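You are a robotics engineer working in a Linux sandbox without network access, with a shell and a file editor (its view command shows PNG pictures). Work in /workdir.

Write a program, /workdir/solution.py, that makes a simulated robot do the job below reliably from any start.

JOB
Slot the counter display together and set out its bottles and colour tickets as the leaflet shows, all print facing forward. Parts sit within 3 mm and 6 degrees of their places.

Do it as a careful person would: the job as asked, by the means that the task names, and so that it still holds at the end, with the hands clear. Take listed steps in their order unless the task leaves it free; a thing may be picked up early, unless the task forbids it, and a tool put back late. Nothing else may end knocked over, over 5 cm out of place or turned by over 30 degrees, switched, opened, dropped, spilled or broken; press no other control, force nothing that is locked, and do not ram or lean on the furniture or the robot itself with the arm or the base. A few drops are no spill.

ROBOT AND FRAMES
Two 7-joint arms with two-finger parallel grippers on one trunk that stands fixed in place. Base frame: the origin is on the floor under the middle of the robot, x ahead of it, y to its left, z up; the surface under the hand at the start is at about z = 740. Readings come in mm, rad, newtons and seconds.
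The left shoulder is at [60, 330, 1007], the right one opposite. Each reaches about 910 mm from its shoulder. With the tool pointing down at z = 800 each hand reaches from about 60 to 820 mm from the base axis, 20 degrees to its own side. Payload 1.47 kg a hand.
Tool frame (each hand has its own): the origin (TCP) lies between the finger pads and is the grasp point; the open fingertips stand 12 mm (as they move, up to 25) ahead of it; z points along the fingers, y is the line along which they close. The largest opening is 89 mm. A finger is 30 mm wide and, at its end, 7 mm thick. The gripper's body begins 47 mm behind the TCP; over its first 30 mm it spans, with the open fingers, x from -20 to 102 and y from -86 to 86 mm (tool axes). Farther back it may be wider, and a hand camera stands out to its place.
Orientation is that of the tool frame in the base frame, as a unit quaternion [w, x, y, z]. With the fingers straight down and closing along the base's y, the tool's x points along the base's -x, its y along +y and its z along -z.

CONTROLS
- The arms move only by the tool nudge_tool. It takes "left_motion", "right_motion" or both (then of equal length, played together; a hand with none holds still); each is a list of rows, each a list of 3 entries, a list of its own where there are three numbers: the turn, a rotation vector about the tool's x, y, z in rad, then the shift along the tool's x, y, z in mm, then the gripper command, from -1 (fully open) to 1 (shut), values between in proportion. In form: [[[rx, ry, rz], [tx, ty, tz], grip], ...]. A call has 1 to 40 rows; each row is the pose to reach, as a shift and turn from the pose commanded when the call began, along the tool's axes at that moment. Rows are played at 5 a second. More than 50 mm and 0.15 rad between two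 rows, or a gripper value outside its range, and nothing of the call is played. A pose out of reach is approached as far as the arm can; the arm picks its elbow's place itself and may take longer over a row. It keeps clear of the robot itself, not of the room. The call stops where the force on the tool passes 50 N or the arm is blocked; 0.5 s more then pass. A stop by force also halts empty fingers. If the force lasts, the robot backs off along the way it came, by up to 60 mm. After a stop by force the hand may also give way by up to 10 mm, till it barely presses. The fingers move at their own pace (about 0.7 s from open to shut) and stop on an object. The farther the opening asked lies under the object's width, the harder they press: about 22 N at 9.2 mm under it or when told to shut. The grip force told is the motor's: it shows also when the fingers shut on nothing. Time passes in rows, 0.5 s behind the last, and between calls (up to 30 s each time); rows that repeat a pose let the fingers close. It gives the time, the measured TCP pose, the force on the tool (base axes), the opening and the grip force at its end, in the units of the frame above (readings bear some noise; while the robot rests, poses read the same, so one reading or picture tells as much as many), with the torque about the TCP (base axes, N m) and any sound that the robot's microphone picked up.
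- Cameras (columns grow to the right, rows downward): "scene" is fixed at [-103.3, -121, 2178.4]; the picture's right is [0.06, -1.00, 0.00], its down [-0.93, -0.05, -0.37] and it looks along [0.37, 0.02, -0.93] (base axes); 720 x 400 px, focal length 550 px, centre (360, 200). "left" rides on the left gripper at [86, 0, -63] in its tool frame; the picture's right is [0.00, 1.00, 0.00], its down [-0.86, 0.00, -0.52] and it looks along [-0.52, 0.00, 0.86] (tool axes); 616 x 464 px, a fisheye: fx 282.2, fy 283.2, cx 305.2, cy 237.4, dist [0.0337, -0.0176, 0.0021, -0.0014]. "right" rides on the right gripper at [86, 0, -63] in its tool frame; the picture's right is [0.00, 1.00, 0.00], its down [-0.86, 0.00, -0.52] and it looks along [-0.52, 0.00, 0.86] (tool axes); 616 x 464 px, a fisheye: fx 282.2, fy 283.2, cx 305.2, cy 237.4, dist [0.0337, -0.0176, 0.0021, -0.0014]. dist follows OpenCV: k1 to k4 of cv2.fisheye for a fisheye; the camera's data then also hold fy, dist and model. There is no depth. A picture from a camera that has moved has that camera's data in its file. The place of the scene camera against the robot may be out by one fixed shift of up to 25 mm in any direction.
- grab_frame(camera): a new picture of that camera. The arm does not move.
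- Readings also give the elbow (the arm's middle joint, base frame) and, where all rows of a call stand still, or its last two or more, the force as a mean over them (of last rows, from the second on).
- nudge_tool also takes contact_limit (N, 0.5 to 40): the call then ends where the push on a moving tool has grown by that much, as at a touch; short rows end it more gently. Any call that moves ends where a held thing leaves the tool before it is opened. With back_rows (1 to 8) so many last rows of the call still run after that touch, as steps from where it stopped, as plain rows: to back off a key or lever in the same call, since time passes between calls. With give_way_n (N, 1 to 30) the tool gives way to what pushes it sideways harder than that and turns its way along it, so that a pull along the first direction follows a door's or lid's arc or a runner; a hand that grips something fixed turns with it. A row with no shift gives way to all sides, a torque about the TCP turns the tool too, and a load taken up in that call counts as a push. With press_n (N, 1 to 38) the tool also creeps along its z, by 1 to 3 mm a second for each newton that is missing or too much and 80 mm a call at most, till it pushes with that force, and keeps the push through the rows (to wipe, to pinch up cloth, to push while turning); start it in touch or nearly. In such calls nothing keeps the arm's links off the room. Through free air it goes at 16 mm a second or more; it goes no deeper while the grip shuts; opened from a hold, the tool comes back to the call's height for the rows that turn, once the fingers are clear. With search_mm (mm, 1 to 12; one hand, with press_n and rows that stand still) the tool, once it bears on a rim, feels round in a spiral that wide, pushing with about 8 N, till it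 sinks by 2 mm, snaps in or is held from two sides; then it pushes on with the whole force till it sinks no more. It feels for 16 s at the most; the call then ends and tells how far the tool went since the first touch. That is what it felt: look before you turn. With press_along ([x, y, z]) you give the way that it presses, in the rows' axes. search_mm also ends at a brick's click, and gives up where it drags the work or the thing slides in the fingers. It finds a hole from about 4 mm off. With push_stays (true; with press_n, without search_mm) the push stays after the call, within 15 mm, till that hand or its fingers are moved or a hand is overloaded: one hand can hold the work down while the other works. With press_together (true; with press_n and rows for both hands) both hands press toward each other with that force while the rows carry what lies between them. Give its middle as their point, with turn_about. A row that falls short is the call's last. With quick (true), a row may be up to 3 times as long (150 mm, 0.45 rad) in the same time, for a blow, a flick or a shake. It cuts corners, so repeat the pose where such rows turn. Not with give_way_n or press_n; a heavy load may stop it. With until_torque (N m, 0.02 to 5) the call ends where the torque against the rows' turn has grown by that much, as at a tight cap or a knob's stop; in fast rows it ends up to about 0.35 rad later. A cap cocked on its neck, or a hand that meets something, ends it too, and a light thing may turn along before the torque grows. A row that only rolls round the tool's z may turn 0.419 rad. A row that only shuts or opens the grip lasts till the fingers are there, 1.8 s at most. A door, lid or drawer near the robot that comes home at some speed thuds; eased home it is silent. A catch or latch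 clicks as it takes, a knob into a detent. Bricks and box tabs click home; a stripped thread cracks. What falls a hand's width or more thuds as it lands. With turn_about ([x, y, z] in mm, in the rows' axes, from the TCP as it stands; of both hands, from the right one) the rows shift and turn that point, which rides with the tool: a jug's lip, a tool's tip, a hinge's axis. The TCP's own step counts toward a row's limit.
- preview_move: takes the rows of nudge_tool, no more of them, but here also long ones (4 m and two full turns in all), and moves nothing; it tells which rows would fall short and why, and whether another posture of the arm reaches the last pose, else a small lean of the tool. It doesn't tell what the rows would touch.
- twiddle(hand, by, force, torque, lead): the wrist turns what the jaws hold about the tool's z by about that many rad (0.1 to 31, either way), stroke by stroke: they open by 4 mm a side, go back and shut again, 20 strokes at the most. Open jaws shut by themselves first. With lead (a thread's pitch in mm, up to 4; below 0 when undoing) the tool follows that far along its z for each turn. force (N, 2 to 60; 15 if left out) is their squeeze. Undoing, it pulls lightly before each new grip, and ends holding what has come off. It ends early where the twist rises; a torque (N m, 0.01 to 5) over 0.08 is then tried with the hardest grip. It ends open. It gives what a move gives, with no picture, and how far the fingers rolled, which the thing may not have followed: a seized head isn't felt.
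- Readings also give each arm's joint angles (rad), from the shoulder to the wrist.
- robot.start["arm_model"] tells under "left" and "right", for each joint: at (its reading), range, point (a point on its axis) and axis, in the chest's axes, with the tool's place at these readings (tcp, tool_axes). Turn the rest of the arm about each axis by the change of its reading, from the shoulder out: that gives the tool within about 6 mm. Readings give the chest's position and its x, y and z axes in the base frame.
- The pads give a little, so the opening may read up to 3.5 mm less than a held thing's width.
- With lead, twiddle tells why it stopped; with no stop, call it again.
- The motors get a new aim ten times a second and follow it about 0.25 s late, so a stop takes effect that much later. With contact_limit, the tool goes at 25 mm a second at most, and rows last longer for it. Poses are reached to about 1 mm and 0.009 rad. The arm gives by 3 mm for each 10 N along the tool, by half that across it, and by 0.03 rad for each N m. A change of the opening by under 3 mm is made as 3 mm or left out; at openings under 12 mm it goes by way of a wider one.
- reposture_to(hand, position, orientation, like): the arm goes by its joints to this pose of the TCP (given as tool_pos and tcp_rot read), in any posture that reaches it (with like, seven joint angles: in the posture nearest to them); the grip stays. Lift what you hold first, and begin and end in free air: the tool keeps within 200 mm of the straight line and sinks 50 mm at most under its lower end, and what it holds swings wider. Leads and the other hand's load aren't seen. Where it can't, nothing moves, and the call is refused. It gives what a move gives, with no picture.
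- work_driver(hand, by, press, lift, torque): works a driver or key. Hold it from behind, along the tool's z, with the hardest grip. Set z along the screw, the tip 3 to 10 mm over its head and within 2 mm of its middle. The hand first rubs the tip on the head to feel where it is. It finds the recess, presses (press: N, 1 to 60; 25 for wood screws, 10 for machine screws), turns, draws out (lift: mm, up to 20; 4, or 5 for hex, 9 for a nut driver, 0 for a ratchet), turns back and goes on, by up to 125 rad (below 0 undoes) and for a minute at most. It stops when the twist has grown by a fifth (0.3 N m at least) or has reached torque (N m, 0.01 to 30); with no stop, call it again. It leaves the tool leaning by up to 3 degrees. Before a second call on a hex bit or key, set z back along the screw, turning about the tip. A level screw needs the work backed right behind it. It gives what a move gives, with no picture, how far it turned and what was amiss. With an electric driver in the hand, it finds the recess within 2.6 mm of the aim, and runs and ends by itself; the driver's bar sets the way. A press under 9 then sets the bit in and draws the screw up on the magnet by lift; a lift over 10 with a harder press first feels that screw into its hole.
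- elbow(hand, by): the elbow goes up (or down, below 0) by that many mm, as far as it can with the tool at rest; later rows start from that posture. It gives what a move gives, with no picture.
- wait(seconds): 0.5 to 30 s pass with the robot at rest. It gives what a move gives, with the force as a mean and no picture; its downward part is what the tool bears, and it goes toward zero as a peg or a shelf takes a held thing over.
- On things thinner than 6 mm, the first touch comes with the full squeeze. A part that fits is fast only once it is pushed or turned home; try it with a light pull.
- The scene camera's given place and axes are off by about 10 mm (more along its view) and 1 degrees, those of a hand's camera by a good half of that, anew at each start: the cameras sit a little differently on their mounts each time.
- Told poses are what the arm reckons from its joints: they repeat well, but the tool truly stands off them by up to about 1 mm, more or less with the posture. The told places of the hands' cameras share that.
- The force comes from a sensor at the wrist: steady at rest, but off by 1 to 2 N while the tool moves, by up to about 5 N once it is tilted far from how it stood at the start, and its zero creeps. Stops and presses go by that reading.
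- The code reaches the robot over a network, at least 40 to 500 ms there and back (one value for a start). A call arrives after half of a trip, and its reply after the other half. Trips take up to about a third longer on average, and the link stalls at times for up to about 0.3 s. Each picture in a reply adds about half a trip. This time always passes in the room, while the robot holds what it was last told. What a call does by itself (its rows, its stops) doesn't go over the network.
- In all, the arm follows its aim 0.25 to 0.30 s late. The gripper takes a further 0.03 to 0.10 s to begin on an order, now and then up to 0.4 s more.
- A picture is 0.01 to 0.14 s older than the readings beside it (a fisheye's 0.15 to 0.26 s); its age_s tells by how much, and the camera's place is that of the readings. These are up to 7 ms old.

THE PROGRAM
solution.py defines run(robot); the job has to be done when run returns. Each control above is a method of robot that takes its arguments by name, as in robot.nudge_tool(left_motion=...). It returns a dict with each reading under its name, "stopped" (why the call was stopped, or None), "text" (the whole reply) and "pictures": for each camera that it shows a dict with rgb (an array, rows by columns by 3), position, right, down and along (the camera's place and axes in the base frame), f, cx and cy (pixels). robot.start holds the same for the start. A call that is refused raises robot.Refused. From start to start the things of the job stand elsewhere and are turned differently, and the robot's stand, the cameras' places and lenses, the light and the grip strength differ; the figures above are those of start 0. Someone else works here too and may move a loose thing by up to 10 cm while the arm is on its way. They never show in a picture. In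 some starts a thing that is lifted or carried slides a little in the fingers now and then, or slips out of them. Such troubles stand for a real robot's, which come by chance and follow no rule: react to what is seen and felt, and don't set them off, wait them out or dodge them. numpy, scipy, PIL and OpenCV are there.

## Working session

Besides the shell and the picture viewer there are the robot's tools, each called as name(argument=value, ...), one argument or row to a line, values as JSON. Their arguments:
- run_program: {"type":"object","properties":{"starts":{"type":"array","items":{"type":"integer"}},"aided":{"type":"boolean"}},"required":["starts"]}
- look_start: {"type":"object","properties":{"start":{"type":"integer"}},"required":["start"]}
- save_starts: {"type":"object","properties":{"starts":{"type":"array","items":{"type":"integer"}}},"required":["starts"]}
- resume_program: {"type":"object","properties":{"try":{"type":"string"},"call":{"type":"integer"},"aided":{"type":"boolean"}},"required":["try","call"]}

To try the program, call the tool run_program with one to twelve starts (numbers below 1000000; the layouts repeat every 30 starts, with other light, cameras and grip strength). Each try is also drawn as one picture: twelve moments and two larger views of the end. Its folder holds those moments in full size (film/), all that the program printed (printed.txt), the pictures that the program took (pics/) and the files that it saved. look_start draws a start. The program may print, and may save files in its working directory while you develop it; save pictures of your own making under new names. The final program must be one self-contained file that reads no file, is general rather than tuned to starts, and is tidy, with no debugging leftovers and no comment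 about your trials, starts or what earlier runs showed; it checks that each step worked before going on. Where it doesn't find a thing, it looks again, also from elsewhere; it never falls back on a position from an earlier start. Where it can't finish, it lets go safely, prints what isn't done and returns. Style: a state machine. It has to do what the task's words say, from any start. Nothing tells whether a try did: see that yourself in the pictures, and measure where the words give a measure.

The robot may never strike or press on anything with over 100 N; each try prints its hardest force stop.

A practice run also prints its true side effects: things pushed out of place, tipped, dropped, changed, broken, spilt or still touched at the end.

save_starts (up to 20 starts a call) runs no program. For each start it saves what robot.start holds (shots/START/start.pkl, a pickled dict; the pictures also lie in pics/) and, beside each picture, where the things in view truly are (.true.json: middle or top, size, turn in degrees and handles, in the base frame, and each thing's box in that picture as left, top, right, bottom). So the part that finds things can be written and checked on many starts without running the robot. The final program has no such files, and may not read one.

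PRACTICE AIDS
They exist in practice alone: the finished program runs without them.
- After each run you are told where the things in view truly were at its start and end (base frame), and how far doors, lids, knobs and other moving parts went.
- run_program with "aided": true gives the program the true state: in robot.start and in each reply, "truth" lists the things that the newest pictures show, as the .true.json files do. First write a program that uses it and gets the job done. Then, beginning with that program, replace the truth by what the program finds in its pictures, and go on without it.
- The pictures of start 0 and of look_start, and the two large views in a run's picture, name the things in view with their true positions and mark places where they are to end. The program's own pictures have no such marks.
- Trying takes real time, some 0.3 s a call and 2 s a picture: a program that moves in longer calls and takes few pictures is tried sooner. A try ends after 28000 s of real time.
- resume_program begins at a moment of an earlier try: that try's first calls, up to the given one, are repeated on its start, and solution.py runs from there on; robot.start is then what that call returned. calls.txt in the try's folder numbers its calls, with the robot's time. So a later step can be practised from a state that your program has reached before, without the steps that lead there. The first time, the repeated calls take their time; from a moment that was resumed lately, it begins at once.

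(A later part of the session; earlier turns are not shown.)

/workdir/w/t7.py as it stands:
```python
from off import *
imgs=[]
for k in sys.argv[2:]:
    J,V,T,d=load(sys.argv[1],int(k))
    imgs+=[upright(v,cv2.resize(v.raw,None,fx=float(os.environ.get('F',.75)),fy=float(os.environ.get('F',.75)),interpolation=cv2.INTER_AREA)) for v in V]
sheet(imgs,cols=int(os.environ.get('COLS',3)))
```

run_program(
  starts=[124,125,126,127,128,129,130,131,132,133,134,135],
  aided=true,
)

```text
start 124: the program ran to its end; ended at 2724 s after 1316 calls; force stops 0; side effects: none; picture: runs/022_start124/film.png
truly, at the start (base frame, mm): stepped side panel middle [552.0, -75.0, 819.0], turned -90.0 degrees; stepped side panel middle [552.0, -121.0, 819.0], turned -90.0 degrees; tall header sign middle [625.0, 385.0, 828.0], turned -90.0 degrees; low front sign middle [590.0, 385.0, 770.0], turned -90.0 degrees; cross rail middle [552.0, 385.0, 764.0], turned -90.0 degrees; cross rail middle [514.0, 385.0, 764.0], turned -90.0 degrees; cream display tier middle [448.0, 385.0, 754.0], turned -90.0 degrees; small dummy bottle middle [424.0, -81.0, 800.0], turned -90.0 degrees; small dummy bottle middle [358.0, -81.0, 800.0], turned -90.0 degrees; small dummy bottle middle [329.0, 77.0, 800.0], turned -96.0 degrees; small dummy bottle middle [317.0, -217.0, 800.0], turned 57.0 degrees; gold display tier middle [330.0, 394.0, 754.0], turned -90.0 degrees; tall dummy bottle middle [460.0, -296.0, 812.0], turned -117.0 degrees; tall dummy bottle middle [624.0, -239.0, 812.0], turned -102.0 degrees; tall dummy bottle middle [523.0, -170.0, 812.0], turned -150.0 degrees; tall dummy bottle middle [609.0, -321.0, 812.0], turned 53.0 degrees
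truly, at the end (base frame, mm): stepped side panel middle [542.0, 207.0, 825.0], turned -90.0 degrees; stepped side panel middle [542.0, -17.0, 825.0], turned -90.0 degrees; tall header sign middle [609.0, 95.0, 930.0], turned -90.0 degrees; low front sign middle [472.0, 95.0, 790.0], turned -90.0 degrees; cross rail middle [582.0, 95.0, 820.0], turned -90.0 degrees; cross rail middle [522.0, 95.0, 784.0], turned -90.0 degrees; cream display tier middle [505.0, 95.0, 806.0], turned -90.0 degrees; small dummy bottle middle [505.0, 174.0, 856.0], turned -87.0 degrees; small dummy bottle middle [505.0, 122.0, 856.0], turned -90.0 degrees; small dummy bottle middle [505.0, 70.0, 856.0], turned -96.0 degrees; small dummy bottle middle [506.0, 18.0, 856.0], turned 88.0 degrees; gold display tier middle [565.0, 95.0, 842.0], turned -90.0 degrees; tall dummy bottle middle [564.0, 174.0, 904.0], turned -120.0 degrees; tall dummy bottle middle [564.0, 122.0, 904.0], turned -103.0 degrees; tall dummy bottle middle [565.0, 70.0, 904.0], turned -149.0 degrees; tall dummy bottle middle [565.0, 18.0, 904.0], turned 53.0 degrees
the display is complete

start 125: the program ran to its end; ended at 2524 s after 1293 calls; force stops 0; side effects: none; picture: runs/022_start125/film.png
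truly, at the start (base frame, mm): stepped side panel middle [702.0, -75.0, 819.0], turned -90.0 degrees; stepped side panel middle [702.0, -121.0, 819.0], turned -90.0 degrees; tall header sign middle [775.0, 385.0, 828.0], turned -90.0 degrees; low front sign middle [740.0, 385.0, 770.0], turned -90.0 degrees; cross rail middle [702.0, 385.0, 764.0], turned -90.0 degrees; cross rail middle [664.0, 385.0, 764.0], turned -90.0 degrees; cream display tier middle [598.0, 385.0, 754.0], turned -90.0 degrees; small dummy bottle middle [559.0, 8.0, 800.0], turned -89.0 degrees; small dummy bottle middle [551.0, -114.0, 800.0], turned -46.0 degrees; small dummy bottle middle [747.0, -320.0, 800.0], turned 127.0 degrees; small dummy bottle middle [690.0, -160.0, 800.0], turned 52.0 degrees; gold display tier middle [516.0, 385.0, 754.0], turned -90.0 degrees; tall dummy bottle middle [642.0, -409.0, 758.0], turned 179.0 degrees; tall dummy bottle middle [788.0, -228.0, 812.0], turned -84.0 degrees; tall dummy bottle middle [644.0, -237.0, 812.0], turned -58.0 degrees; tall dummy bottle middle [470.0, 35.0, 812.0], turned -45.0 degrees
truly, at the end (base frame, mm): stepped side panel middle [692.0, 207.0, 825.0], turned -90.0 degrees; stepped side panel middle [692.0, -17.0, 825.0], turned -90.0 degrees; tall header sign middle [809.0, 386.0, 805.0], turned -90.0 degrees; low front sign middle [623.0, 96.0, 790.0], turned -90.0 degrees; cross rail middle [732.0, 95.0, 820.0], turned -90.0 degrees; cross rail middle [672.0, 95.0, 784.0], turned -90.0 degrees; cream display tier middle [655.0, 95.0, 806.0], turned -90.0 degrees; small dummy bottle middle [656.0, 174.0, 856.0], turned -89.0 degrees; small dummy bottle middle [655.0, 122.0, 856.0], turned -47.0 degrees; small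 dummy bottle middle [655.0, 70.0, 856.0], turned 127.0 degrees; small dummy bottle middle [655.0, 17.0, 856.0], turned 60.0 degrees; gold display tier middle [715.0, 95.0, 842.0], turned -90.0 degrees; tall dummy bottle middle [716.0, 173.0, 904.0], turned 44.0 degrees; tall dummy bottle middle [715.0, 120.0, 904.0], turned -84.0 degrees; tall dummy bottle middle [716.0, 68.0, 904.0], turned -58.0 degrees; tall dummy bottle middle [715.0, 17.0, 904.0], turned -45.0 degrees
the header sign was not found
the header sign was not found
not done: header sign

start 126: the program ran to its end; ended at 3599 s after 1767 calls; force stops 0; side effects: display ticket amber on the floor; picture: runs/022_start126/film.png
truly, at the start (base frame, mm): stepped side panel middle [602.0, -25.0, 819.0], turned -90.0 degrees; stepped side panel middle [602.0, -71.0, 819.0], turned -90.0 degrees; tall header sign middle [676.0, 435.0, 828.0], turned -90.0 degrees; low front sign middle [640.0, 435.0, 770.0], turned -90.0 degrees; cross rail middle [602.0, 435.0, 764.0], turned -90.0 degrees; cross rail middle [564.0, 435.0, 764.0], turned -90.0 degrees; cream display tier middle [498.0, 435.0, 754.0], turned -90.0 degrees; small dummy bottle middle [474.0, -31.0, 800.0], turned -90.0 degrees; small dummy bottle middle [408.0, -31.0, 800.0], turned -90.0 degrees; small dummy bottle middle [671.0, -261.0, 800.0], turned -71.0 degrees; small dummy bottle middle [505.0, -249.0, 800.0], turned -139.0 degrees; gold display tier middle [372.0, 215.0, 754.0], turned -87.0 degrees; tall dummy bottle middle [610.0, -227.0, 812.0], turned 31.0 degrees; tall dummy bottle middle [684.0, -115.0, 812.0], turned 62.0 degrees; tall dummy bottle middle [373.0, -155.0, 812.0], turned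 57.0 degrees; tall dummy bottle middle [407.0, -220.0, 812.0], turned -157.0 degrees
truly, at the end (base frame, mm): stepped side panel middle [592.0, 257.0, 825.0], turned -90.0 degrees; stepped side panel middle [592.0, 33.0, 825.0], turned -90.0 degrees; tall header sign middle [659.0, 145.0, 930.0], turned -90.0 degrees; low front sign middle [523.0, 144.0, 790.0], turned -90.0 degrees; cross rail middle [632.0, 145.0, 820.0], turned -90.0 degrees; cross rail middle [572.0, 145.0, 784.0], turned -90.0 degrees; cream display tier middle [555.0, 145.0, 806.0], turned -90.0 degrees; small dummy bottle middle [555.0, 223.0, 856.0], turned -90.0 degrees; small dummy bottle middle [554.0, 172.0, 856.0], turned -89.0 degrees; small dummy bottle middle [554.0, 120.0, 856.0], turned -71.0 degrees; small dummy bottle middle [554.0, 68.0, 856.0], turned -144.0 degrees; gold display tier middle [615.0, 145.0, 842.0], turned -90.0 degrees; tall dummy bottle middle [615.0, 224.0, 904.0], turned 30.0 degrees; tall dummy bottle middle [616.0, 172.0, 904.0], turned 62.0 degrees; tall dummy bottle middle [616.0, 119.0, 904.0], turned 70.0 degrees; tall dummy bottle middle [615.0, 68.0, 904.0], turned -158.0 degrees
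not done: amber ticket, blue ticket, white ticket, black ticket

start 127: the program ran to its end; ended at 3891 s after 2012 calls; force stops 0; side effects: display mini white on the floor; picture: runs/022_start127/film.png
truly, at the start (base frame, mm): stepped side panel middle [502.0, -75.0, 819.0], turned -90.0 degrees; stepped side panel middle [502.0, -121.0, 819.0], turned -90.0 degrees; tall header sign middle [575.0, 385.0, 828.0], turned -90.0 degrees; low front sign middle [540.0, 385.0, 770.0], turned -90.0 degrees; cross rail middle [502.0, 385.0, 764.0], turned -90.0 degrees; cross rail middle [464.0, 385.0, 764.0], turned -90.0 degrees; cream display tier middle [398.0, 385.0, 754.0], turned -90.0 degrees; small dummy bottle middle [374.0, -81.0, 800.0], turned -90.0 degrees; small dummy bottle middle [308.0, -81.0, 800.0], turned -90.0 degrees; small dummy bottle middle [288.0, 82.0, 800.0], turned -79.0 degrees; small dummy bottle middle [358.0, -193.0, 800.0], turned -10.0 degrees; gold display tier middle [316.0, 385.0, 754.0], turned -90.0 degrees; tall dummy bottle middle [358.0, -301.0, 812.0], turned 92.0 degrees; tall dummy bottle middle [566.0, -172.0, 812.0], turned -117.0 degrees; tall dummy bottle middle [296.0, -222.0, 812.0], turned 88.0 degrees; tall dummy bottle middle [515.0, -261.0, 812.0], turned 27.0 degrees
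truly, at the end (base frame, mm): stepped side panel middle [491.0, 207.0, 825.0], turned -90.0 degrees; stepped side panel middle [492.0, -17.0, 825.0], turned -90.0 degrees; tall header sign middle [558.0, 95.0, 930.0], turned -90.0 degrees; low front sign middle [422.0, 96.0, 790.0], turned -90.0 degrees; cross rail middle [531.0, 96.0, 820.0], turned -90.0 degrees; cross rail middle [472.0, 95.0, 784.0], turned -90.0 degrees; cream display tier middle [455.0, 96.0, 806.0], turned -90.0 degrees; small dummy bottle middle [455.0, 174.0, 856.0], turned -90.0 degrees; small dummy bottle middle [455.0, 122.0, 856.0], turned -90.0 degrees; small dummy bottle middle [263.0, 746.0, 16.0], turned 15.0 degrees; small dummy bottle middle [455.0, 18.0, 856.0], turned -15.0 degrees; gold display tier middle [514.0, 96.0, 842.0], turned 90.0 degrees; tall dummy bottle middle [514.0, 173.0, 904.0], turned 49.0 degrees; tall dummy bottle middle [514.0, 122.0, 904.0], turned -118.0 degrees; tall dummy bottle middle [513.0, 70.0, 904.0], turned 129.0 degrees; tall dummy bottle middle [514.0, 18.0, 904.0], turned 27.0 degrees
not done: small white bottle

start 128: the program ran to its end; ended at 4365 s after 2011 calls; force stops 1, the hardest at 52 N; side effects: none; picture: runs/022_start128/film.png
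truly, at the start (base frame, mm): stepped side panel middle [652.0, -25.0, 819.0], turned -90.0 degrees; stepped side panel middle [652.0, -71.0, 819.0], turned -90.0 degrees; tall header sign middle [725.0, 435.0, 828.0], turned -90.0 degrees; low front sign middle [690.0, 435.0, 770.0], turned -90.0 degrees; cross rail middle [652.0, 435.0, 764.0], turned -90.0 degrees; cross rail middle [614.0, 435.0, 764.0], turned -90.0 degrees; cream display tier middle [548.0, 435.0, 754.0], turned -90.0 degrees; small dummy bottle middle [528.0, -49.0, 800.0], turned 11.0 degrees; small dummy bottle middle [462.0, -3.0, 800.0], turned -48.0 degrees; small dummy bottle middle [597.0, -348.0, 756.0], turned 0.0 degrees; small dummy bottle middle [523.0, -150.0, 800.0], turned -58.0 degrees; gold display tier middle [466.0, 435.0, 754.0], turned -90.0 degrees; tall dummy bottle middle [439.0, -212.0, 812.0], turned -116.0 degrees; tall dummy bottle middle [655.0, -119.0, 812.0], turned 35.0 degrees; tall dummy bottle middle [509.0, -231.0, 812.0], turned -25.0 degrees; tall dummy bottle middle [742.0, -250.0, 812.0], turned 83.0 degrees
truly, at the end (base frame, mm): stepped side panel middle [642.0, 257.0, 825.0], turned -90.0 degrees; stepped side panel middle [642.0, 33.0, 825.0], turned -90.0 degrees; tall header sign middle [709.0, 145.0, 930.0], turned -90.0 degrees; low front sign middle [572.0, 144.0, 790.0], turned -90.0 degrees; cross rail middle [682.0, 145.0, 820.0], turned -90.0 degrees; cross rail middle [622.0, 145.0, 784.0], turned -90.0 degrees; cream display tier middle [604.0, 144.0, 806.0], turned -90.0 degrees; small dummy bottle middle [604.0, 222.0, 856.0], turned 11.0 degrees; small dummy bottle middle [604.0, 170.0, 856.0], turned -48.0 degrees; small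 dummy bottle middle [502.0, 138.0, 764.0], turned 3.0 degrees; small dummy bottle middle [605.0, 66.0, 856.0], turned -71.0 degrees; gold display tier middle [665.0, 145.0, 842.0], turned -90.0 degrees; tall dummy bottle middle [665.0, 223.0, 904.0], turned -116.0 degrees; tall dummy bottle middle [665.0, 170.0, 904.0], turned 98.0 degrees; tall dummy bottle middle [665.0, 118.0, 904.0], turned -25.0 degrees; tall dummy bottle middle [665.0, 66.0, 904.0], turned 83.0 degrees
not done: small white bottle, amber ticket, blue ticket, white ticket

start 129: the program ran to its end; ended at 1553 s after 748 calls; force stops 0; side effects: none; picture: runs/022_start129/film.png
truly, at the start (base frame, mm): stepped side panel middle [502.0, -225.0, 819.0], turned -90.0 degrees; stepped side panel middle [502.0, -271.0, 819.0], turned -90.0 degrees; tall header sign middle [575.0, 235.0, 828.0], turned -90.0 degrees; low front sign middle [540.0, 235.0, 770.0], turned -90.0 degrees; cross rail middle [502.0, 235.0, 764.0], turned -90.0 degrees; cross rail middle [464.0, 235.0, 764.0], turned -90.0 degrees; cream display tier middle [398.0, 235.0, 754.0], turned -90.0 degrees; small dummy bottle middle [374.0, -231.0, 800.0], turned -90.0 degrees; small dummy bottle middle [298.0, -276.0, 800.0], turned 93.0 degrees; small dummy bottle middle [348.0, -436.0, 800.0], turned 94.0 degrees; small dummy bottle middle [446.0, -421.0, 800.0], turned -79.0 degrees; gold display tier middle [311.0, 323.0, 754.0], turned 95.0 degrees; tall dummy bottle middle [564.0, -423.0, 812.0], turned 169.0 degrees; tall dummy bottle middle [542.0, -343.0, 812.0], turned -90.0 degrees; tall dummy bottle middle [271.0, -64.0, 812.0], turned 76.0 degrees; tall dummy bottle middle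 [291.0, -416.0, 812.0], turned 61.0 degrees
truly, at the end (base frame, mm): stepped side panel middle [492.0, 57.0, 825.0], turned -90.0 degrees; stepped side panel middle [492.0, -167.0, 825.0], turned -90.0 degrees; tall header sign middle [559.0, -54.0, 930.0], turned -90.0 degrees; low front sign middle [422.0, -54.0, 790.0], turned -90.0 degrees; cross rail middle [532.0, -55.0, 820.0], turned -90.0 degrees; cross rail middle [472.0, -55.0, 784.0], turned -90.0 degrees; cream display tier middle [455.0, -55.0, 806.0], turned -90.0 degrees; small dummy bottle middle [296.0, -205.0, 764.0], turned 95.0 degrees; small dummy bottle middle [298.0, -276.0, 800.0], turned 93.0 degrees; small dummy bottle middle [348.0, -436.0, 800.0], turned 94.0 degrees; small dummy bottle middle [446.0, -421.0, 800.0], turned -79.0 degrees; gold display tier middle [515.0, -54.0, 842.0], turned -90.0 degrees; tall dummy bottle middle [592.0, -482.0, 766.0], turned -17.0 degrees; tall dummy bottle middle [542.0, -343.0, 812.0], turned -90.0 degrees; tall dummy bottle middle [271.0, -64.0, 812.0], turned 76.0 degrees; tall dummy bottle middle [291.0, -416.0, 812.0], turned 61.0 degrees
not done: tall amber bottle, tall blue bottle, tall white bottle, tall black bottle, small amber bottle, small blue bottle, small white bottle, small black bottle, amber ticket, blue ticket, white ticket, black ticket

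start 130: the program ran to its end; ended at 2628 s after 1358 calls; force stops 0; side effects: none; picture: runs/022_start130/film.png
truly, at the start (base frame, mm): stepped side panel middle [652.0, -25.0, 819.0], turned -90.0 degrees; stepped side panel middle [652.0, -71.0, 819.0], turned -90.0 degrees; tall header sign middle [725.0, 435.0, 828.0], turned -90.0 degrees; low front sign middle [690.0, 435.0, 770.0], turned -90.0 degrees; cross rail middle [652.0, 435.0, 764.0], turned -90.0 degrees; cross rail middle [614.0, 435.0, 764.0], turned -90.0 degrees; cream display tier middle [548.0, 435.0, 754.0], turned -90.0 degrees; small dummy bottle middle [524.0, -31.0, 800.0], turned -90.0 degrees; small dummy bottle middle [476.0, -33.0, 800.0], turned 4.0 degrees; small dummy bottle middle [472.0, -87.0, 800.0], turned 47.0 degrees; small dummy bottle middle [508.0, -258.0, 800.0], turned -47.0 degrees; gold display tier middle [466.0, 435.0, 754.0], turned -90.0 degrees; tall dummy bottle middle [741.0, -260.0, 812.0], turned -87.0 degrees; tall dummy bottle middle [722.0, -198.0, 812.0], turned -161.0 degrees; tall dummy bottle middle [593.0, -256.0, 812.0], turned 44.0 degrees; tall dummy bottle middle [500.0, -192.0, 812.0], turned 14.0 degrees
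truly, at the end (base frame, mm): stepped side panel middle [641.0, 257.0, 825.0], turned -90.0 degrees; stepped side panel middle [642.0, 33.0, 825.0], turned -90.0 degrees; tall header sign middle [708.0, 145.0, 930.0], turned -90.0 degrees; low front sign middle [571.0, 145.0, 790.0], turned -90.0 degrees; cross rail middle [681.0, 146.0, 820.0], turned -90.0 degrees; cross rail middle [621.0, 145.0, 784.0], turned -90.0 degrees; cream display tier middle [604.0, 145.0, 806.0], turned -90.0 degrees; small dummy bottle middle [604.0, 224.0, 856.0], turned 109.0 degrees; small dummy bottle middle [604.0, 172.0, 856.0], turned 5.0 degrees; small dummy bottle middle [604.0, 120.0, 856.0], turned 47.0 degrees; small dummy bottle middle [604.0, 68.0, 856.0], turned -46.0 degrees; gold display tier middle [664.0, 145.0, 842.0], turned -90.0 degrees; tall dummy bottle middle [664.0, 223.0, 904.0], turned -159.0 degrees; tall dummy bottle middle [664.0, 172.0, 904.0], turned -161.0 degrees; tall dummy bottle middle [664.0, 120.0, 904.0], turned -127.0 degrees; tall dummy bottle middle [664.0, 68.0, 904.0], turned 0.0 degrees
the display is complete

start 131: the program ran to its end; ended at 3045 s after 1601 calls; force stops 0; side effects: none; picture: runs/022_start131/film.png
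truly, at the start (base frame, mm): stepped side panel middle [552.0, -25.0, 819.0], turned -90.0 degrees; stepped side panel middle [552.0, -71.0, 819.0], turned -90.0 degrees; tall header sign middle [625.0, 435.0, 828.0], turned -90.0 degrees; low front sign middle [590.0, 435.0, 770.0], turned -90.0 degrees; cross rail middle [552.0, 435.0, 764.0], turned -90.0 degrees; cross rail middle [514.0, 435.0, 764.0], turned -90.0 degrees; cream display tier middle [448.0, 435.0, 754.0], turned -90.0 degrees; small dummy bottle middle [366.0, -75.0, 800.0], turned -136.0 degrees; small dummy bottle middle [359.0, -5.0, 800.0], turned 151.0 degrees; small dummy bottle middle [340.0, 69.0, 800.0], turned 93.0 degrees; small dummy bottle middle [525.0, -288.0, 800.0], turned -94.0 degrees; gold display tier middle [366.0, 435.0, 754.0], turned -90.0 degrees; tall dummy bottle middle [612.0, -274.0, 812.0], turned -77.0 degrees; tall dummy bottle middle [616.0, -169.0, 812.0], turned -5.0 degrees; tall dummy bottle middle [468.0, -233.0, 812.0], turned 77.0 degrees; tall dummy bottle middle [355.0, -187.0, 812.0], turned -25.0 degrees
truly, at the end (base frame, mm): stepped side panel middle [542.0, 257.0, 825.0], turned -90.0 degrees; stepped side panel middle [542.0, 33.0, 825.0], turned -90.0 degrees; tall header sign middle [609.0, 145.0, 930.0], turned -90.0 degrees; low front sign middle [472.0, 145.0, 790.0], turned -90.0 degrees; cross rail middle [581.0, 145.0, 820.0], turned -90.0 degrees; cross rail middle [521.0, 145.0, 784.0], turned -90.0 degrees; cream display tier middle [505.0, 145.0, 806.0], turned -90.0 degrees; small dummy bottle middle [505.0, 222.0, 856.0], turned -136.0 degrees; small dummy bottle middle [504.0, 171.0, 856.0], turned -140.0 degrees;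 small dummy bottle middle [504.0, 119.0, 856.0], turned 93.0 degrees; small dummy bottle middle [505.0, 68.0, 856.0], turned -74.0 degrees; gold display tier middle [565.0, 145.0, 842.0], turned -90.0 degrees; tall dummy bottle middle [564.0, 223.0, 904.0], turned -78.0 degrees; tall dummy bottle middle [564.0, 170.0, 904.0], turned 15.0 degrees; tall dummy bottle middle [565.0, 118.0, 904.0], turned 77.0 degrees; tall dummy bottle middle [565.0, 68.0, 904.0], turned -10.0 degrees
the display is complete

start 132: the program ran to its end; ended at 2840 s after 1542 calls; force stops 0; side effects: none; picture: runs/022_start132/film.png
truly, at the start (base frame, mm): stepped side panel middle [552.0, -175.0, 819.0], turned -90.0 degrees; stepped side panel middle [552.0, -221.0, 819.0], turned -90.0 degrees; tall header sign middle [625.0, 285.0, 828.0], turned -90.0 degrees; low front sign middle [590.0, 285.0, 770.0], turned -90.0 degrees; cross rail middle [552.0, 285.0, 764.0], turned -90.0 degrees; cross rail middle [514.0, 285.0, 764.0], turned -90.0 degrees; cream display tier middle [433.0, 277.0, 754.0], turned -89.0 degrees; small dummy bottle middle [414.0, -222.0, 800.0], turned -106.0 degrees; small dummy bottle middle [404.0, 8.0, 800.0], turned -96.0 degrees; small dummy bottle middle [532.0, -274.0, 800.0], turned 49.0 degrees; small dummy bottle middle [408.0, -336.0, 800.0], turned 160.0 degrees; gold display tier middle [366.0, 285.0, 754.0], turned -90.0 degrees; tall dummy bottle middle [482.0, -345.0, 812.0], turned -157.0 degrees; tall dummy bottle middle [592.0, -293.0, 812.0], turned -90.0 degrees; tall dummy bottle middle [490.0, -423.0, 812.0], turned 141.0 degrees; tall dummy bottle middle [636.0, -359.0, 812.0], turned 118.0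 degrees
truly, at the end (base frame, mm): stepped side panel middle [542.0, 107.0, 825.0], turned -90.0 degrees; stepped side panel middle [543.0, -117.0, 825.0], turned -90.0 degrees; tall header sign middle [609.0, -5.0, 930.0], turned -90.0 degrees; low front sign middle [472.0, -5.0, 790.0], turned -90.0 degrees; cross rail middle [582.0, -5.0, 820.0], turned -90.0 degrees; cross rail middle [522.0, -5.0, 784.0], turned -90.0 degrees; cream display tier middle [505.0, -5.0, 806.0], turned -90.0 degrees; small dummy bottle middle [505.0, 74.0, 856.0], turned -106.0 degrees; small dummy bottle middle [505.0, 21.0, 856.0], turned -96.0 degrees; small dummy bottle middle [505.0, -31.0, 856.0], turned 163.0 degrees; small dummy bottle middle [506.0, -83.0, 856.0], turned 161.0 degrees; gold display tier middle [566.0, -5.0, 842.0], turned -90.0 degrees; tall dummy bottle middle [566.0, 74.0, 904.0], turned -157.0 degrees; tall dummy bottle middle [566.0, 22.0, 904.0], turned -90.0 degrees; tall dummy bottle middle [566.0, -31.0, 904.0], turned 140.0 degrees; tall dummy bottle middle [665.0, -446.0, 758.0], turned -179.0 degrees
not done: tall black bottle, blue ticket, black ticket

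start 133: the program ran to its end; ended at 2629 s after 1270 calls; force stops 0; side effects: none; picture: runs/022_start133/film.png
truly, at the start (base frame, mm): stepped side panel middle [652.0, -125.0, 819.0], turned -90.0 degrees; stepped side panel middle [652.0, -171.0, 819.0], turned -90.0 degrees; tall header sign middle [725.0, 335.0, 828.0], turned -90.0 degrees; low front sign middle [690.0, 335.0, 770.0], turned -90.0 degrees; cross rail middle [652.0, 335.0, 764.0], turned -90.0 degrees; cross rail middle [614.0, 335.0, 764.0], turned -90.0 degrees; cream display tier middle [544.0, 379.0, 754.0], turned -90.0 degrees; small dummy bottle middle [524.0, -131.0, 800.0], turned -90.0 degrees; small dummy bottle middle [458.0, -131.0, 800.0], turned -90.0 degrees; small dummy bottle middle [580.0, -382.0, 800.0], turned 90.0 degrees; small dummy bottle middle [441.0, -68.0, 800.0], turned -86.0 degrees; gold display tier middle [457.0, 302.0, 754.0], turned -97.0 degrees; tall dummy bottle middle [434.0, -252.0, 812.0], turned 101.0 degrees; tall dummy bottle middle [650.0, -228.0, 812.0], turned -145.0 degrees; tall dummy bottle middle [501.0, -333.0, 812.0], turned 79.0 degrees; tall dummy bottle middle [735.0, -355.0, 812.0], turned -161.0 degrees
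truly, at the end (base frame, mm): stepped side panel middle [641.0, 157.0, 825.0], turned -90.0 degrees; stepped side panel middle [641.0, -67.0, 825.0], turned -90.0 degrees; tall header sign middle [708.0, 45.0, 930.0], turned -90.0 degrees; low front sign middle [572.0, 45.0, 790.0], turned -90.0 degrees; cross rail middle [682.0, 46.0, 820.0], turned -90.0 degrees; cross rail middle [621.0, 45.0, 784.0], turned -90.0 degrees; cream display tier middle [604.0, 45.0, 806.0], turned -90.0 degrees; small dummy bottle middle [603.0, 123.0, 856.0], turned 138.0 degrees; small dummy bottle middle [605.0, 71.0, 856.0], turned -90.0 degrees; small dummy bottle middle [604.0, 19.0, 856.0], turned 89.0 degrees; small dummy bottle middle [604.0, -33.0, 856.0], turned -87.0 degrees; gold display tier middle [664.0, 45.0, 842.0], turned -90.0 degrees; tall dummy bottle middle [663.0, 123.0, 904.0], turned 26.0 degrees; tall dummy bottle middle [664.0, 70.0, 904.0], turned -145.0 degrees; tall dummy bottle middle [663.0, 18.0, 904.0], turned 79.0 degrees; tall dummy bottle middle [664.0, -34.0, 904.0], turned -161.0 degrees
the display is complete

start 134: the program ran to its end; ended at 2867 s after 1398 calls; force stops 0; side effects: none; picture: runs/022_start134/film.png
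truly, at the start (base frame, mm): stepped side panel middle [602.0, -125.0, 819.0], turned -90.0 degrees; stepped side panel middle [602.0, -171.0, 819.0], turned -90.0 degrees; tall header sign middle [675.0, 335.0, 828.0], turned -90.0 degrees; low front sign middle [640.0, 335.0, 770.0], turned -90.0 degrees; cross rail middle [602.0, 335.0, 764.0], turned -90.0 degrees; cross rail middle [564.0, 335.0, 764.0], turned -90.0 degrees; cream display tier middle [498.0, 335.0, 754.0], turned -90.0 degrees; small dummy bottle middle [474.0, -131.0, 800.0], turned -90.0 degrees; small dummy bottle middle [422.0, -106.0, 800.0], turned -10.0 degrees; small dummy bottle middle [420.0, -289.0, 800.0], turned 66.0 degrees; small dummy bottle middle [499.0, -324.0, 800.0], turned -18.0 degrees; gold display tier middle [396.0, 426.0, 754.0], turned -80.0 degrees; tall dummy bottle middle [567.0, -321.0, 812.0], turned 40.0 degrees; tall dummy bottle middle [663.0, -247.0, 812.0], turned 129.0 degrees; tall dummy bottle middle [555.0, -387.0, 812.0], turned -129.0 degrees; tall dummy bottle middle [680.0, -358.0, 812.0], turned 40.0 degrees
truly, at the end (base frame, mm): stepped side panel middle [592.0, 157.0, 825.0], turned -90.0 degrees; stepped side panel middle [592.0, -67.0, 825.0], turned -90.0 degrees; tall header sign middle [659.0, 45.0, 930.0], turned -90.0 degrees; low front sign middle [522.0, 46.0, 790.0], turned -90.0 degrees; cross rail middle [632.0, 45.0, 820.0], turned -90.0 degrees; cross rail middle [572.0, 46.0, 784.0], turned -90.0 degrees; cream display tier middle [555.0, 45.0, 806.0], turned -90.0 degrees; small dummy bottle middle [555.0, 124.0, 856.0], turned -90.0 degrees; small dummy bottle middle [464.0, -50.0, 764.0], turned -10.0 degrees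; small dummy bottle middle [555.0, 19.0, 856.0], turned 66.0 degrees; small dummy bottle middle [555.0, -32.0, 856.0], turned 93.0 degrees; gold display tier middle [615.0, 45.0, 842.0], turned -90.0 degrees; tall dummy bottle middle [615.0, 123.0, 904.0], turned 40.0 degrees; tall dummy bottle middle [615.0, 71.0, 904.0], turned 128.0 degrees; tall dummy bottle middle [615.0, 20.0, 904.0], turned 7.0 degrees; tall dummy bottle middle [615.0, -33.0, 904.0], turned 40.0 degrees
not done: small blue bottle

start 135: the program ran to its end; ended at 3990 s after 1877 calls; force stops 0; side effects: none; picture: runs/022_start135/film.png
truly, at the start (base frame, mm): stepped side panel middle [602.0, -75.0, 819.0], turned -90.0 degrees; stepped side panel middle [602.0, -121.0, 819.0], turned -90.0 degrees; tall header sign middle [675.0, 385.0, 828.0], turned -90.0 degrees; low front sign middle [640.0, 385.0, 770.0], turned -90.0 degrees; cross rail middle [602.0, 385.0, 764.0], turned -90.0 degrees; cross rail middle [564.0, 385.0, 764.0], turned -90.0 degrees; cream display tier middle [498.0, 385.0, 754.0], turned -90.0 degrees; small dummy bottle middle [474.0, -81.0, 800.0], turned -90.0 degrees; small dummy bottle middle [408.0, -81.0, 800.0], turned -90.0 degrees; small dummy bottle middle [656.0, -334.0, 800.0], turned -45.0 degrees; small dummy bottle middle [371.0, 51.0, 800.0], turned -174.0 degrees; gold display tier middle [416.0, 385.0, 754.0], turned -90.0 degrees; tall dummy bottle middle [529.0, -305.0, 812.0], turned -14.0 degrees; tall dummy bottle middle [684.0, -167.0, 812.0], turned -155.0 degrees; tall dummy bottle middle [432.0, -247.0, 812.0], turned 28.0 degrees; tall dummy bottle middle [546.0, -164.0, 812.0], turned -143.0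 degrees
truly, at the end (base frame, mm): stepped side panel middle [592.0, 207.0, 825.0], turned -90.0 degrees; stepped side panel middle [592.0, -17.0, 825.0], turned -90.0 degrees; tall header sign middle [659.0, 95.0, 930.0], turned -90.0 degrees; low front sign middle [523.0, 95.0, 790.0], turned -90.0 degrees; cross rail middle [632.0, 95.0, 820.0], turned -90.0 degrees; cross rail middle [572.0, 95.0, 784.0], turned -90.0 degrees; cream display tier middle [555.0, 95.0, 806.0], turned -90.0 degrees; small dummy bottle middle [555.0, 174.0, 856.0], turned -90.0 degrees; small dummy bottle middle [555.0, 121.0, 856.0], turned -78.0 degrees; small dummy bottle middle [555.0, 70.0, 856.0], turned -45.0 degrees; small dummy bottle middle [554.0, 17.0, 856.0], turned -173.0 degrees; gold display tier middle [616.0, 95.0, 842.0], turned -90.0 degrees; tall dummy bottle middle [616.0, 173.0, 904.0], turned -13.0 degrees; tall dummy bottle middle [615.0, 121.0, 904.0], turned -147.0 degrees; tall dummy bottle middle [616.0, 69.0, 904.0], turned 30.0 degrees; tall dummy bottle middle [616.0, 18.0, 904.0], turned -126.0 degrees
not done: white ticket
```

```bash
cd /workdir; cat w/lg.sh; for s in 125 129; do echo == $s; bash w/lg.sh 022_$s | grep -v "== search" | cut -c1-200 | head -40; done
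```

```text
#!/bin/bash
# brief log: only odd things
python3 - "$@" <<'P'
import sys,re,glob
run=sys.argv[1]; d=run if '/' in run else sorted(glob.glob('/workdir/runs/%s*start%s'%tuple(run.split('_'))))[0]
L=open(d+'/log.txt').read().split('\n'); cur=''; low=0; last=None; rep=0
def out(s):
    global last,rep
    k=re.sub(r'^\s*\d+ #\d+ ','',s)
    if k==last: rep+=1; return
    if rep: print(f'    (x{rep} more)'); rep=0
    last=k; print(s[:175])
for l in L:
    w=l.split()
    if len(w)<3: continue
    k=w[2]
    if k=='low':
        if 'MET' in l: low+=1
        continue
    if k=='==' :
        if low>4: out(f'     [{cur}: {low} contacts]')
        low=0
        if w[3]=='approach': cur=' '.join(w[4:-2])
        if w[3] in('search','put_back'): out(l)
        continue
    if k=='found':
        sh=[float(x) for x in re.search(r'\[(.*?)\]',l).group(1).split(',') if x.strip()] or [0]
        e=re.search(r'err \[(.*?)\]',l)
        if max(sh)<.55 or (e and 'ticket' not in l and max(abs(float(x)) for x in e.group(1).split())>2.5): out(l)
    elif re.match(r'f\d+',k):
        e=re.search(r'err \[(.*?)\]',l); m=re.search(r'moved \[(.*?)\] \[(.*?)\]',l)
        mv=max(abs(float(x)) for x in m.group(1).split()); rt=max(abs(float(x)) for x in m.group(2).split())
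        if float(w[5])<.4 or (e and 'ticket' not in cur and max(abs(float(x)) for x in e.group(1).split())>2.5) or mv>4 or rt>3: out(l.replace(' moved',' '+cur+' mv'))
    elif k=='misfit':
        if float(w[3])>2 or float(w[4])>2.5: out(l+' '+cur)
    elif k in('TROUBLE','STOP','END','SOUND','NOTE'): out(l)
P
== 125
 294 #141 f10 hover 1 0.85 middle rail mv [-0.9 -1.6 -0.1] [-0.   1.5 -0. ] [-19.6 288.  -18.2] r[-0.   1.5 -0.1] err [ 0.1 -3.1  0.1] tilt 0
 441 #226 STOP stopped in row 6 (left hand): the held thing left the tool; the commanded pose is now the measured o
 441 #226 TROUBLE the header sign left the fingers
 481 #242 found header sign [0.34, 0.06] None
 503 #254 found header sign [0.24, 0.06] None
 532 #266 found header sign [0.29, 0.06] None
 557 #278 found header sign [0.1, 0.06] None
 583 #290 found header sign [0.06] None
 611 #307 found header sign [0.27, -0.34] None
 643 #318 found header sign [0.21, 0.06] None
 675 #332 found header sign [0.2, 0.06] None
 693 #336 f27 hover 1 0.72 front sign mv [-0.6 -2.6 -0.1] [-0.   0.3  0.1] [ 56.9 286.9 -17.7] r[-0.  0.  0.] err [ 0.1 -4.3  0.4] tilt 0
 792 #387 NOTE back off cream tier
 948 #458 found header sign [0.18, -0.52] None
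 971 #470 found header sign [-0.47] None
1001 #482 found header sign [0.16, 0.22, -0.46] None
1026 #494 found header sign [0.14, 0.06] None
1051 #505 found header sign [0.06] None
1077 #520 found header sign [-0.38] None
1108 #531 found header sign [-0.42] None
1139 #545 found header sign [0.09, 0.06] None
1750 #885 NOTE harness drop small black bottle 5 18 [   8. -253.   88.]
1752 #886 SOUND heard: thud
1754 #887 TROUBLE the small black bottle left the fingers
1883 #954 f76 held 3 0.72 small black bottle mv [-0.4 -1.2 -2.9] [ 0.4  0.1 -0. ] err [-0.  -1.   2.6] tilt 0
2054 #1057 NOTE harness drop white ticket 3 8 [-172.  -96.   61.]
2058 #1059 TROUBLE the white ticket left the fingers
2117 #1088 found white ticket [0.27, 0.28, 0.36, 0.41, -0.44] None
2152 #1102 found white ticket [0.28, 0.28, 0.52, -0.48] None
2315 #1171 f90 close 9 0.62 white ticket mv [  0.7 -31.6  13.5] [ -1.2 125.5 129. ] [-35.5 119.2   2.3] r[-27.1  23.1  92.4] 
2347 #1185 f92 hover 1 0.46 white ticket mv [-0.2 -2.3 -0.2] [ 0.  -4.   0.3] [-161.   -93.1  -17.9] r[  0.  -18.5   0.1] 
2403 #1221 f93 held 3 0.38 white ticket mv [-0.1 -0.4  0.3] [-0.   0.1  0. ] 
     [white ticket: 11 contacts]
2524 #1293 END ['header sign'] troubles 3 pics 220 real 4722 MB 673
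== 129
 237 #110 f3 held 2 0.77 left side panel mv [ -0.8  -0.5 -10.8] [-0.3  0.  -0.2] err [ 0.6 -0.1  0.6] tilt 0
 384 #193 f11 held 2 0.86 middle rail mv [  0.6   1.  -11. ] [ 0.  -0.3 -0. ] err [-0.   0.8  1.1] tilt 0 l:0.1 r:-0.0
 558 #288 f21 inspect 2 0.86 header sign mv [-0.6 -0.3 -0.1] [ 0.   5.  -0.1] [-19.  289.7 -18.1] r[ 0.   5.  -0.1] err [ 0.   0.2 -0. ] tilt 5
 558 #288 misfit 0.69 4.97 header sign
 870 #447 STOP stopped in row 14 (left hand): the held thing left the tool; the commanded pose is now the measured 
 870 #447 TROUBLE the gold tier left the fingers
1144 #577 NOTE harness drop tall amber bottle 24 49 [  65. -123.  325.]
1146 #578 SOUND heard: thud
1148 #579 TROUBLE the tall amber bottle left the fingers
1198 #602 found tall amber bottle [0.29, 0.22, 0.2, 0.2, 0.33, 0.48, 0.49, 0.65, -0.64] [ -60.5 -226.3    1.5] r[-67.4  65.8  71.9] err [-0.9 26.5 -0.7] tilt 101
1198 #602 NOTE gone small amber bottle 27 347
1243 #608 f43 hover 1 0.6 tall amber bottle mv [ 4.1 -1.  -7.9] [ 2.1 -0.1 -0. ] [ -59.4 -233.9   -3.1] r[-65.8  66.7  70.4] err [ 2.6 18.9 -5.2] tilt 101
1276 #611 f44 hover 1 0.62 tall amber bottle mv [ 0.8  0.9 -0.6] [0.5 0.1 0. ] [ -60.2 -234.5   -3.9] r[-65.4  67.1  70. ] err [ 2.3 18.4 -6.1] tilt 101
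1312 #628 f45 held 2 0.25 tall amber bottle mv [-0.1 -0.2 -0. ] [0.2 0.1 0. ] err [ 2.3  6.6 17.5] tilt 173
1312 #628 TROUBLE the tall amber bottle is not seen in the fingers
1356 #645 f46 held 3 0.23 tall amber bottle mv [-0.5 -0.3  0.4] [ 0.2 -0.4 -0. ] err [ 1.9  5.9 17.5] tilt 173
1360 #646 TROUBLE the tall amber bottle met something over its place
1374 #657 f47 held 3 0.37 tall amber bottle mv [-4.1  1.2  9.2] [0.9 4.5 4.5] err [ 1.9  7.7 27.4] tilt 173
1378 #658 TROUBLE the tall amber bottle met something over its place
1386 #665 f48 held 2 0.25 tall amber bottle mv [-0.2  0.4  0. ] [-0.3 -0.   0. ] err [ 1.3  5.6 28.4] tilt 168
1386 #665 TROUBLE the tall amber bottle is not seen in the fingers
1428 #680 f49 held 3 0.28 tall amber bottle mv [-0.1  0.2 -0.2] [-0.6  0.  -0. ] err [ 0.2  5.8 27.2] tilt 168
1432 #681 TROUBLE the tall amber bottle met something over its place
1443 #691 f50 held 3 0.34 tall amber bottle mv [ 0.1  0.2 -0.3] [-0.1 -0.1 -0. ] err [ 1.4  4.9 28. ] tilt 168
1447 #692 TROUBLE the tall amber bottle met something over its place
1454 #699 f51 held 2 0.24 tall amber bottle mv [ 0.2 -0.   0. ] [-0.2  0.1 -0. ] err [ 0.8  5.3 27.9] tilt 168
1454 #699 TROUBLE the tall amber bottle is not seen in the fingers
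1496 #714 f52 held 3 0.29 tall amber bottle mv [-0.   0.3 -0.7] [-0.3  0.1  0. ] err [ 0.7  5.8 27.3] tilt 168
1500 #715 TROUBLE the tall amber bottle met something over its place
1511 #725 f53 held 3 0.34 tall amber bottle mv [-0.3  0.5 -0.1] [-0.4 -0.1  0. ] err [ 1.5  6.1 28.3] tilt 169
1515 #726 TROUBLE the tall amber bottle met something over its place
1552 #748 END ['tall amber bottle', 'tall blue bottle', 'tall white bottle', 'tall black bottle', 'small amber bottle', 'small blue bottle', 'small white bottle', 'small black
```

```bash
cd /workdir; grep -n "stock\|header" runs/022_start125/log.txt | head -8 | cut -c1-200; ls runs/022_start125 | grep stock | tr '\n' ' '; cd w; F=.7 python t7.py 022_125 19 20
```

```text
9: 122 #64 found header sign [0.9] [ 96.5 289.5 -18.5] r[ 0.1 -3.6 -0. ] err [-0.1 -1.7 -0.7] tilt 2
62: 422 #216 == approach header sign real 1103
63: 422 #216 plan header sign 0 1.1 left [ -0.  -2. 132.] 90 90 4  lean 10 0
67: 441 #226 TROUBLE the header sign left the fingers
68: 441 #226 == recover header sign real 1143
69: 459 #232 == search header sign real 1167
70: 481 #242 print header sign [None, 0]
71: 481 #242 print header sign [0, None]
f019_stock.pkl f020_stock.pkl f021_stock.pkl f022_stock.pkl f023_stock.pkl f024_stock.pkl f025_stock.pkl f026_stock.pkl f032_stock.pkl f037_stock.pkl f038_stock.pkl f039_stock.pkl f040_stock.pkl f041_stock.pkl f042_stock.pkl f043_stock.pkl f044_stock.pkl f074_stock.pkl f085_stock.pkl f086_stock.pkl f087_stock.pkl f089_stock.pkl f091_stock.pkl 
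```

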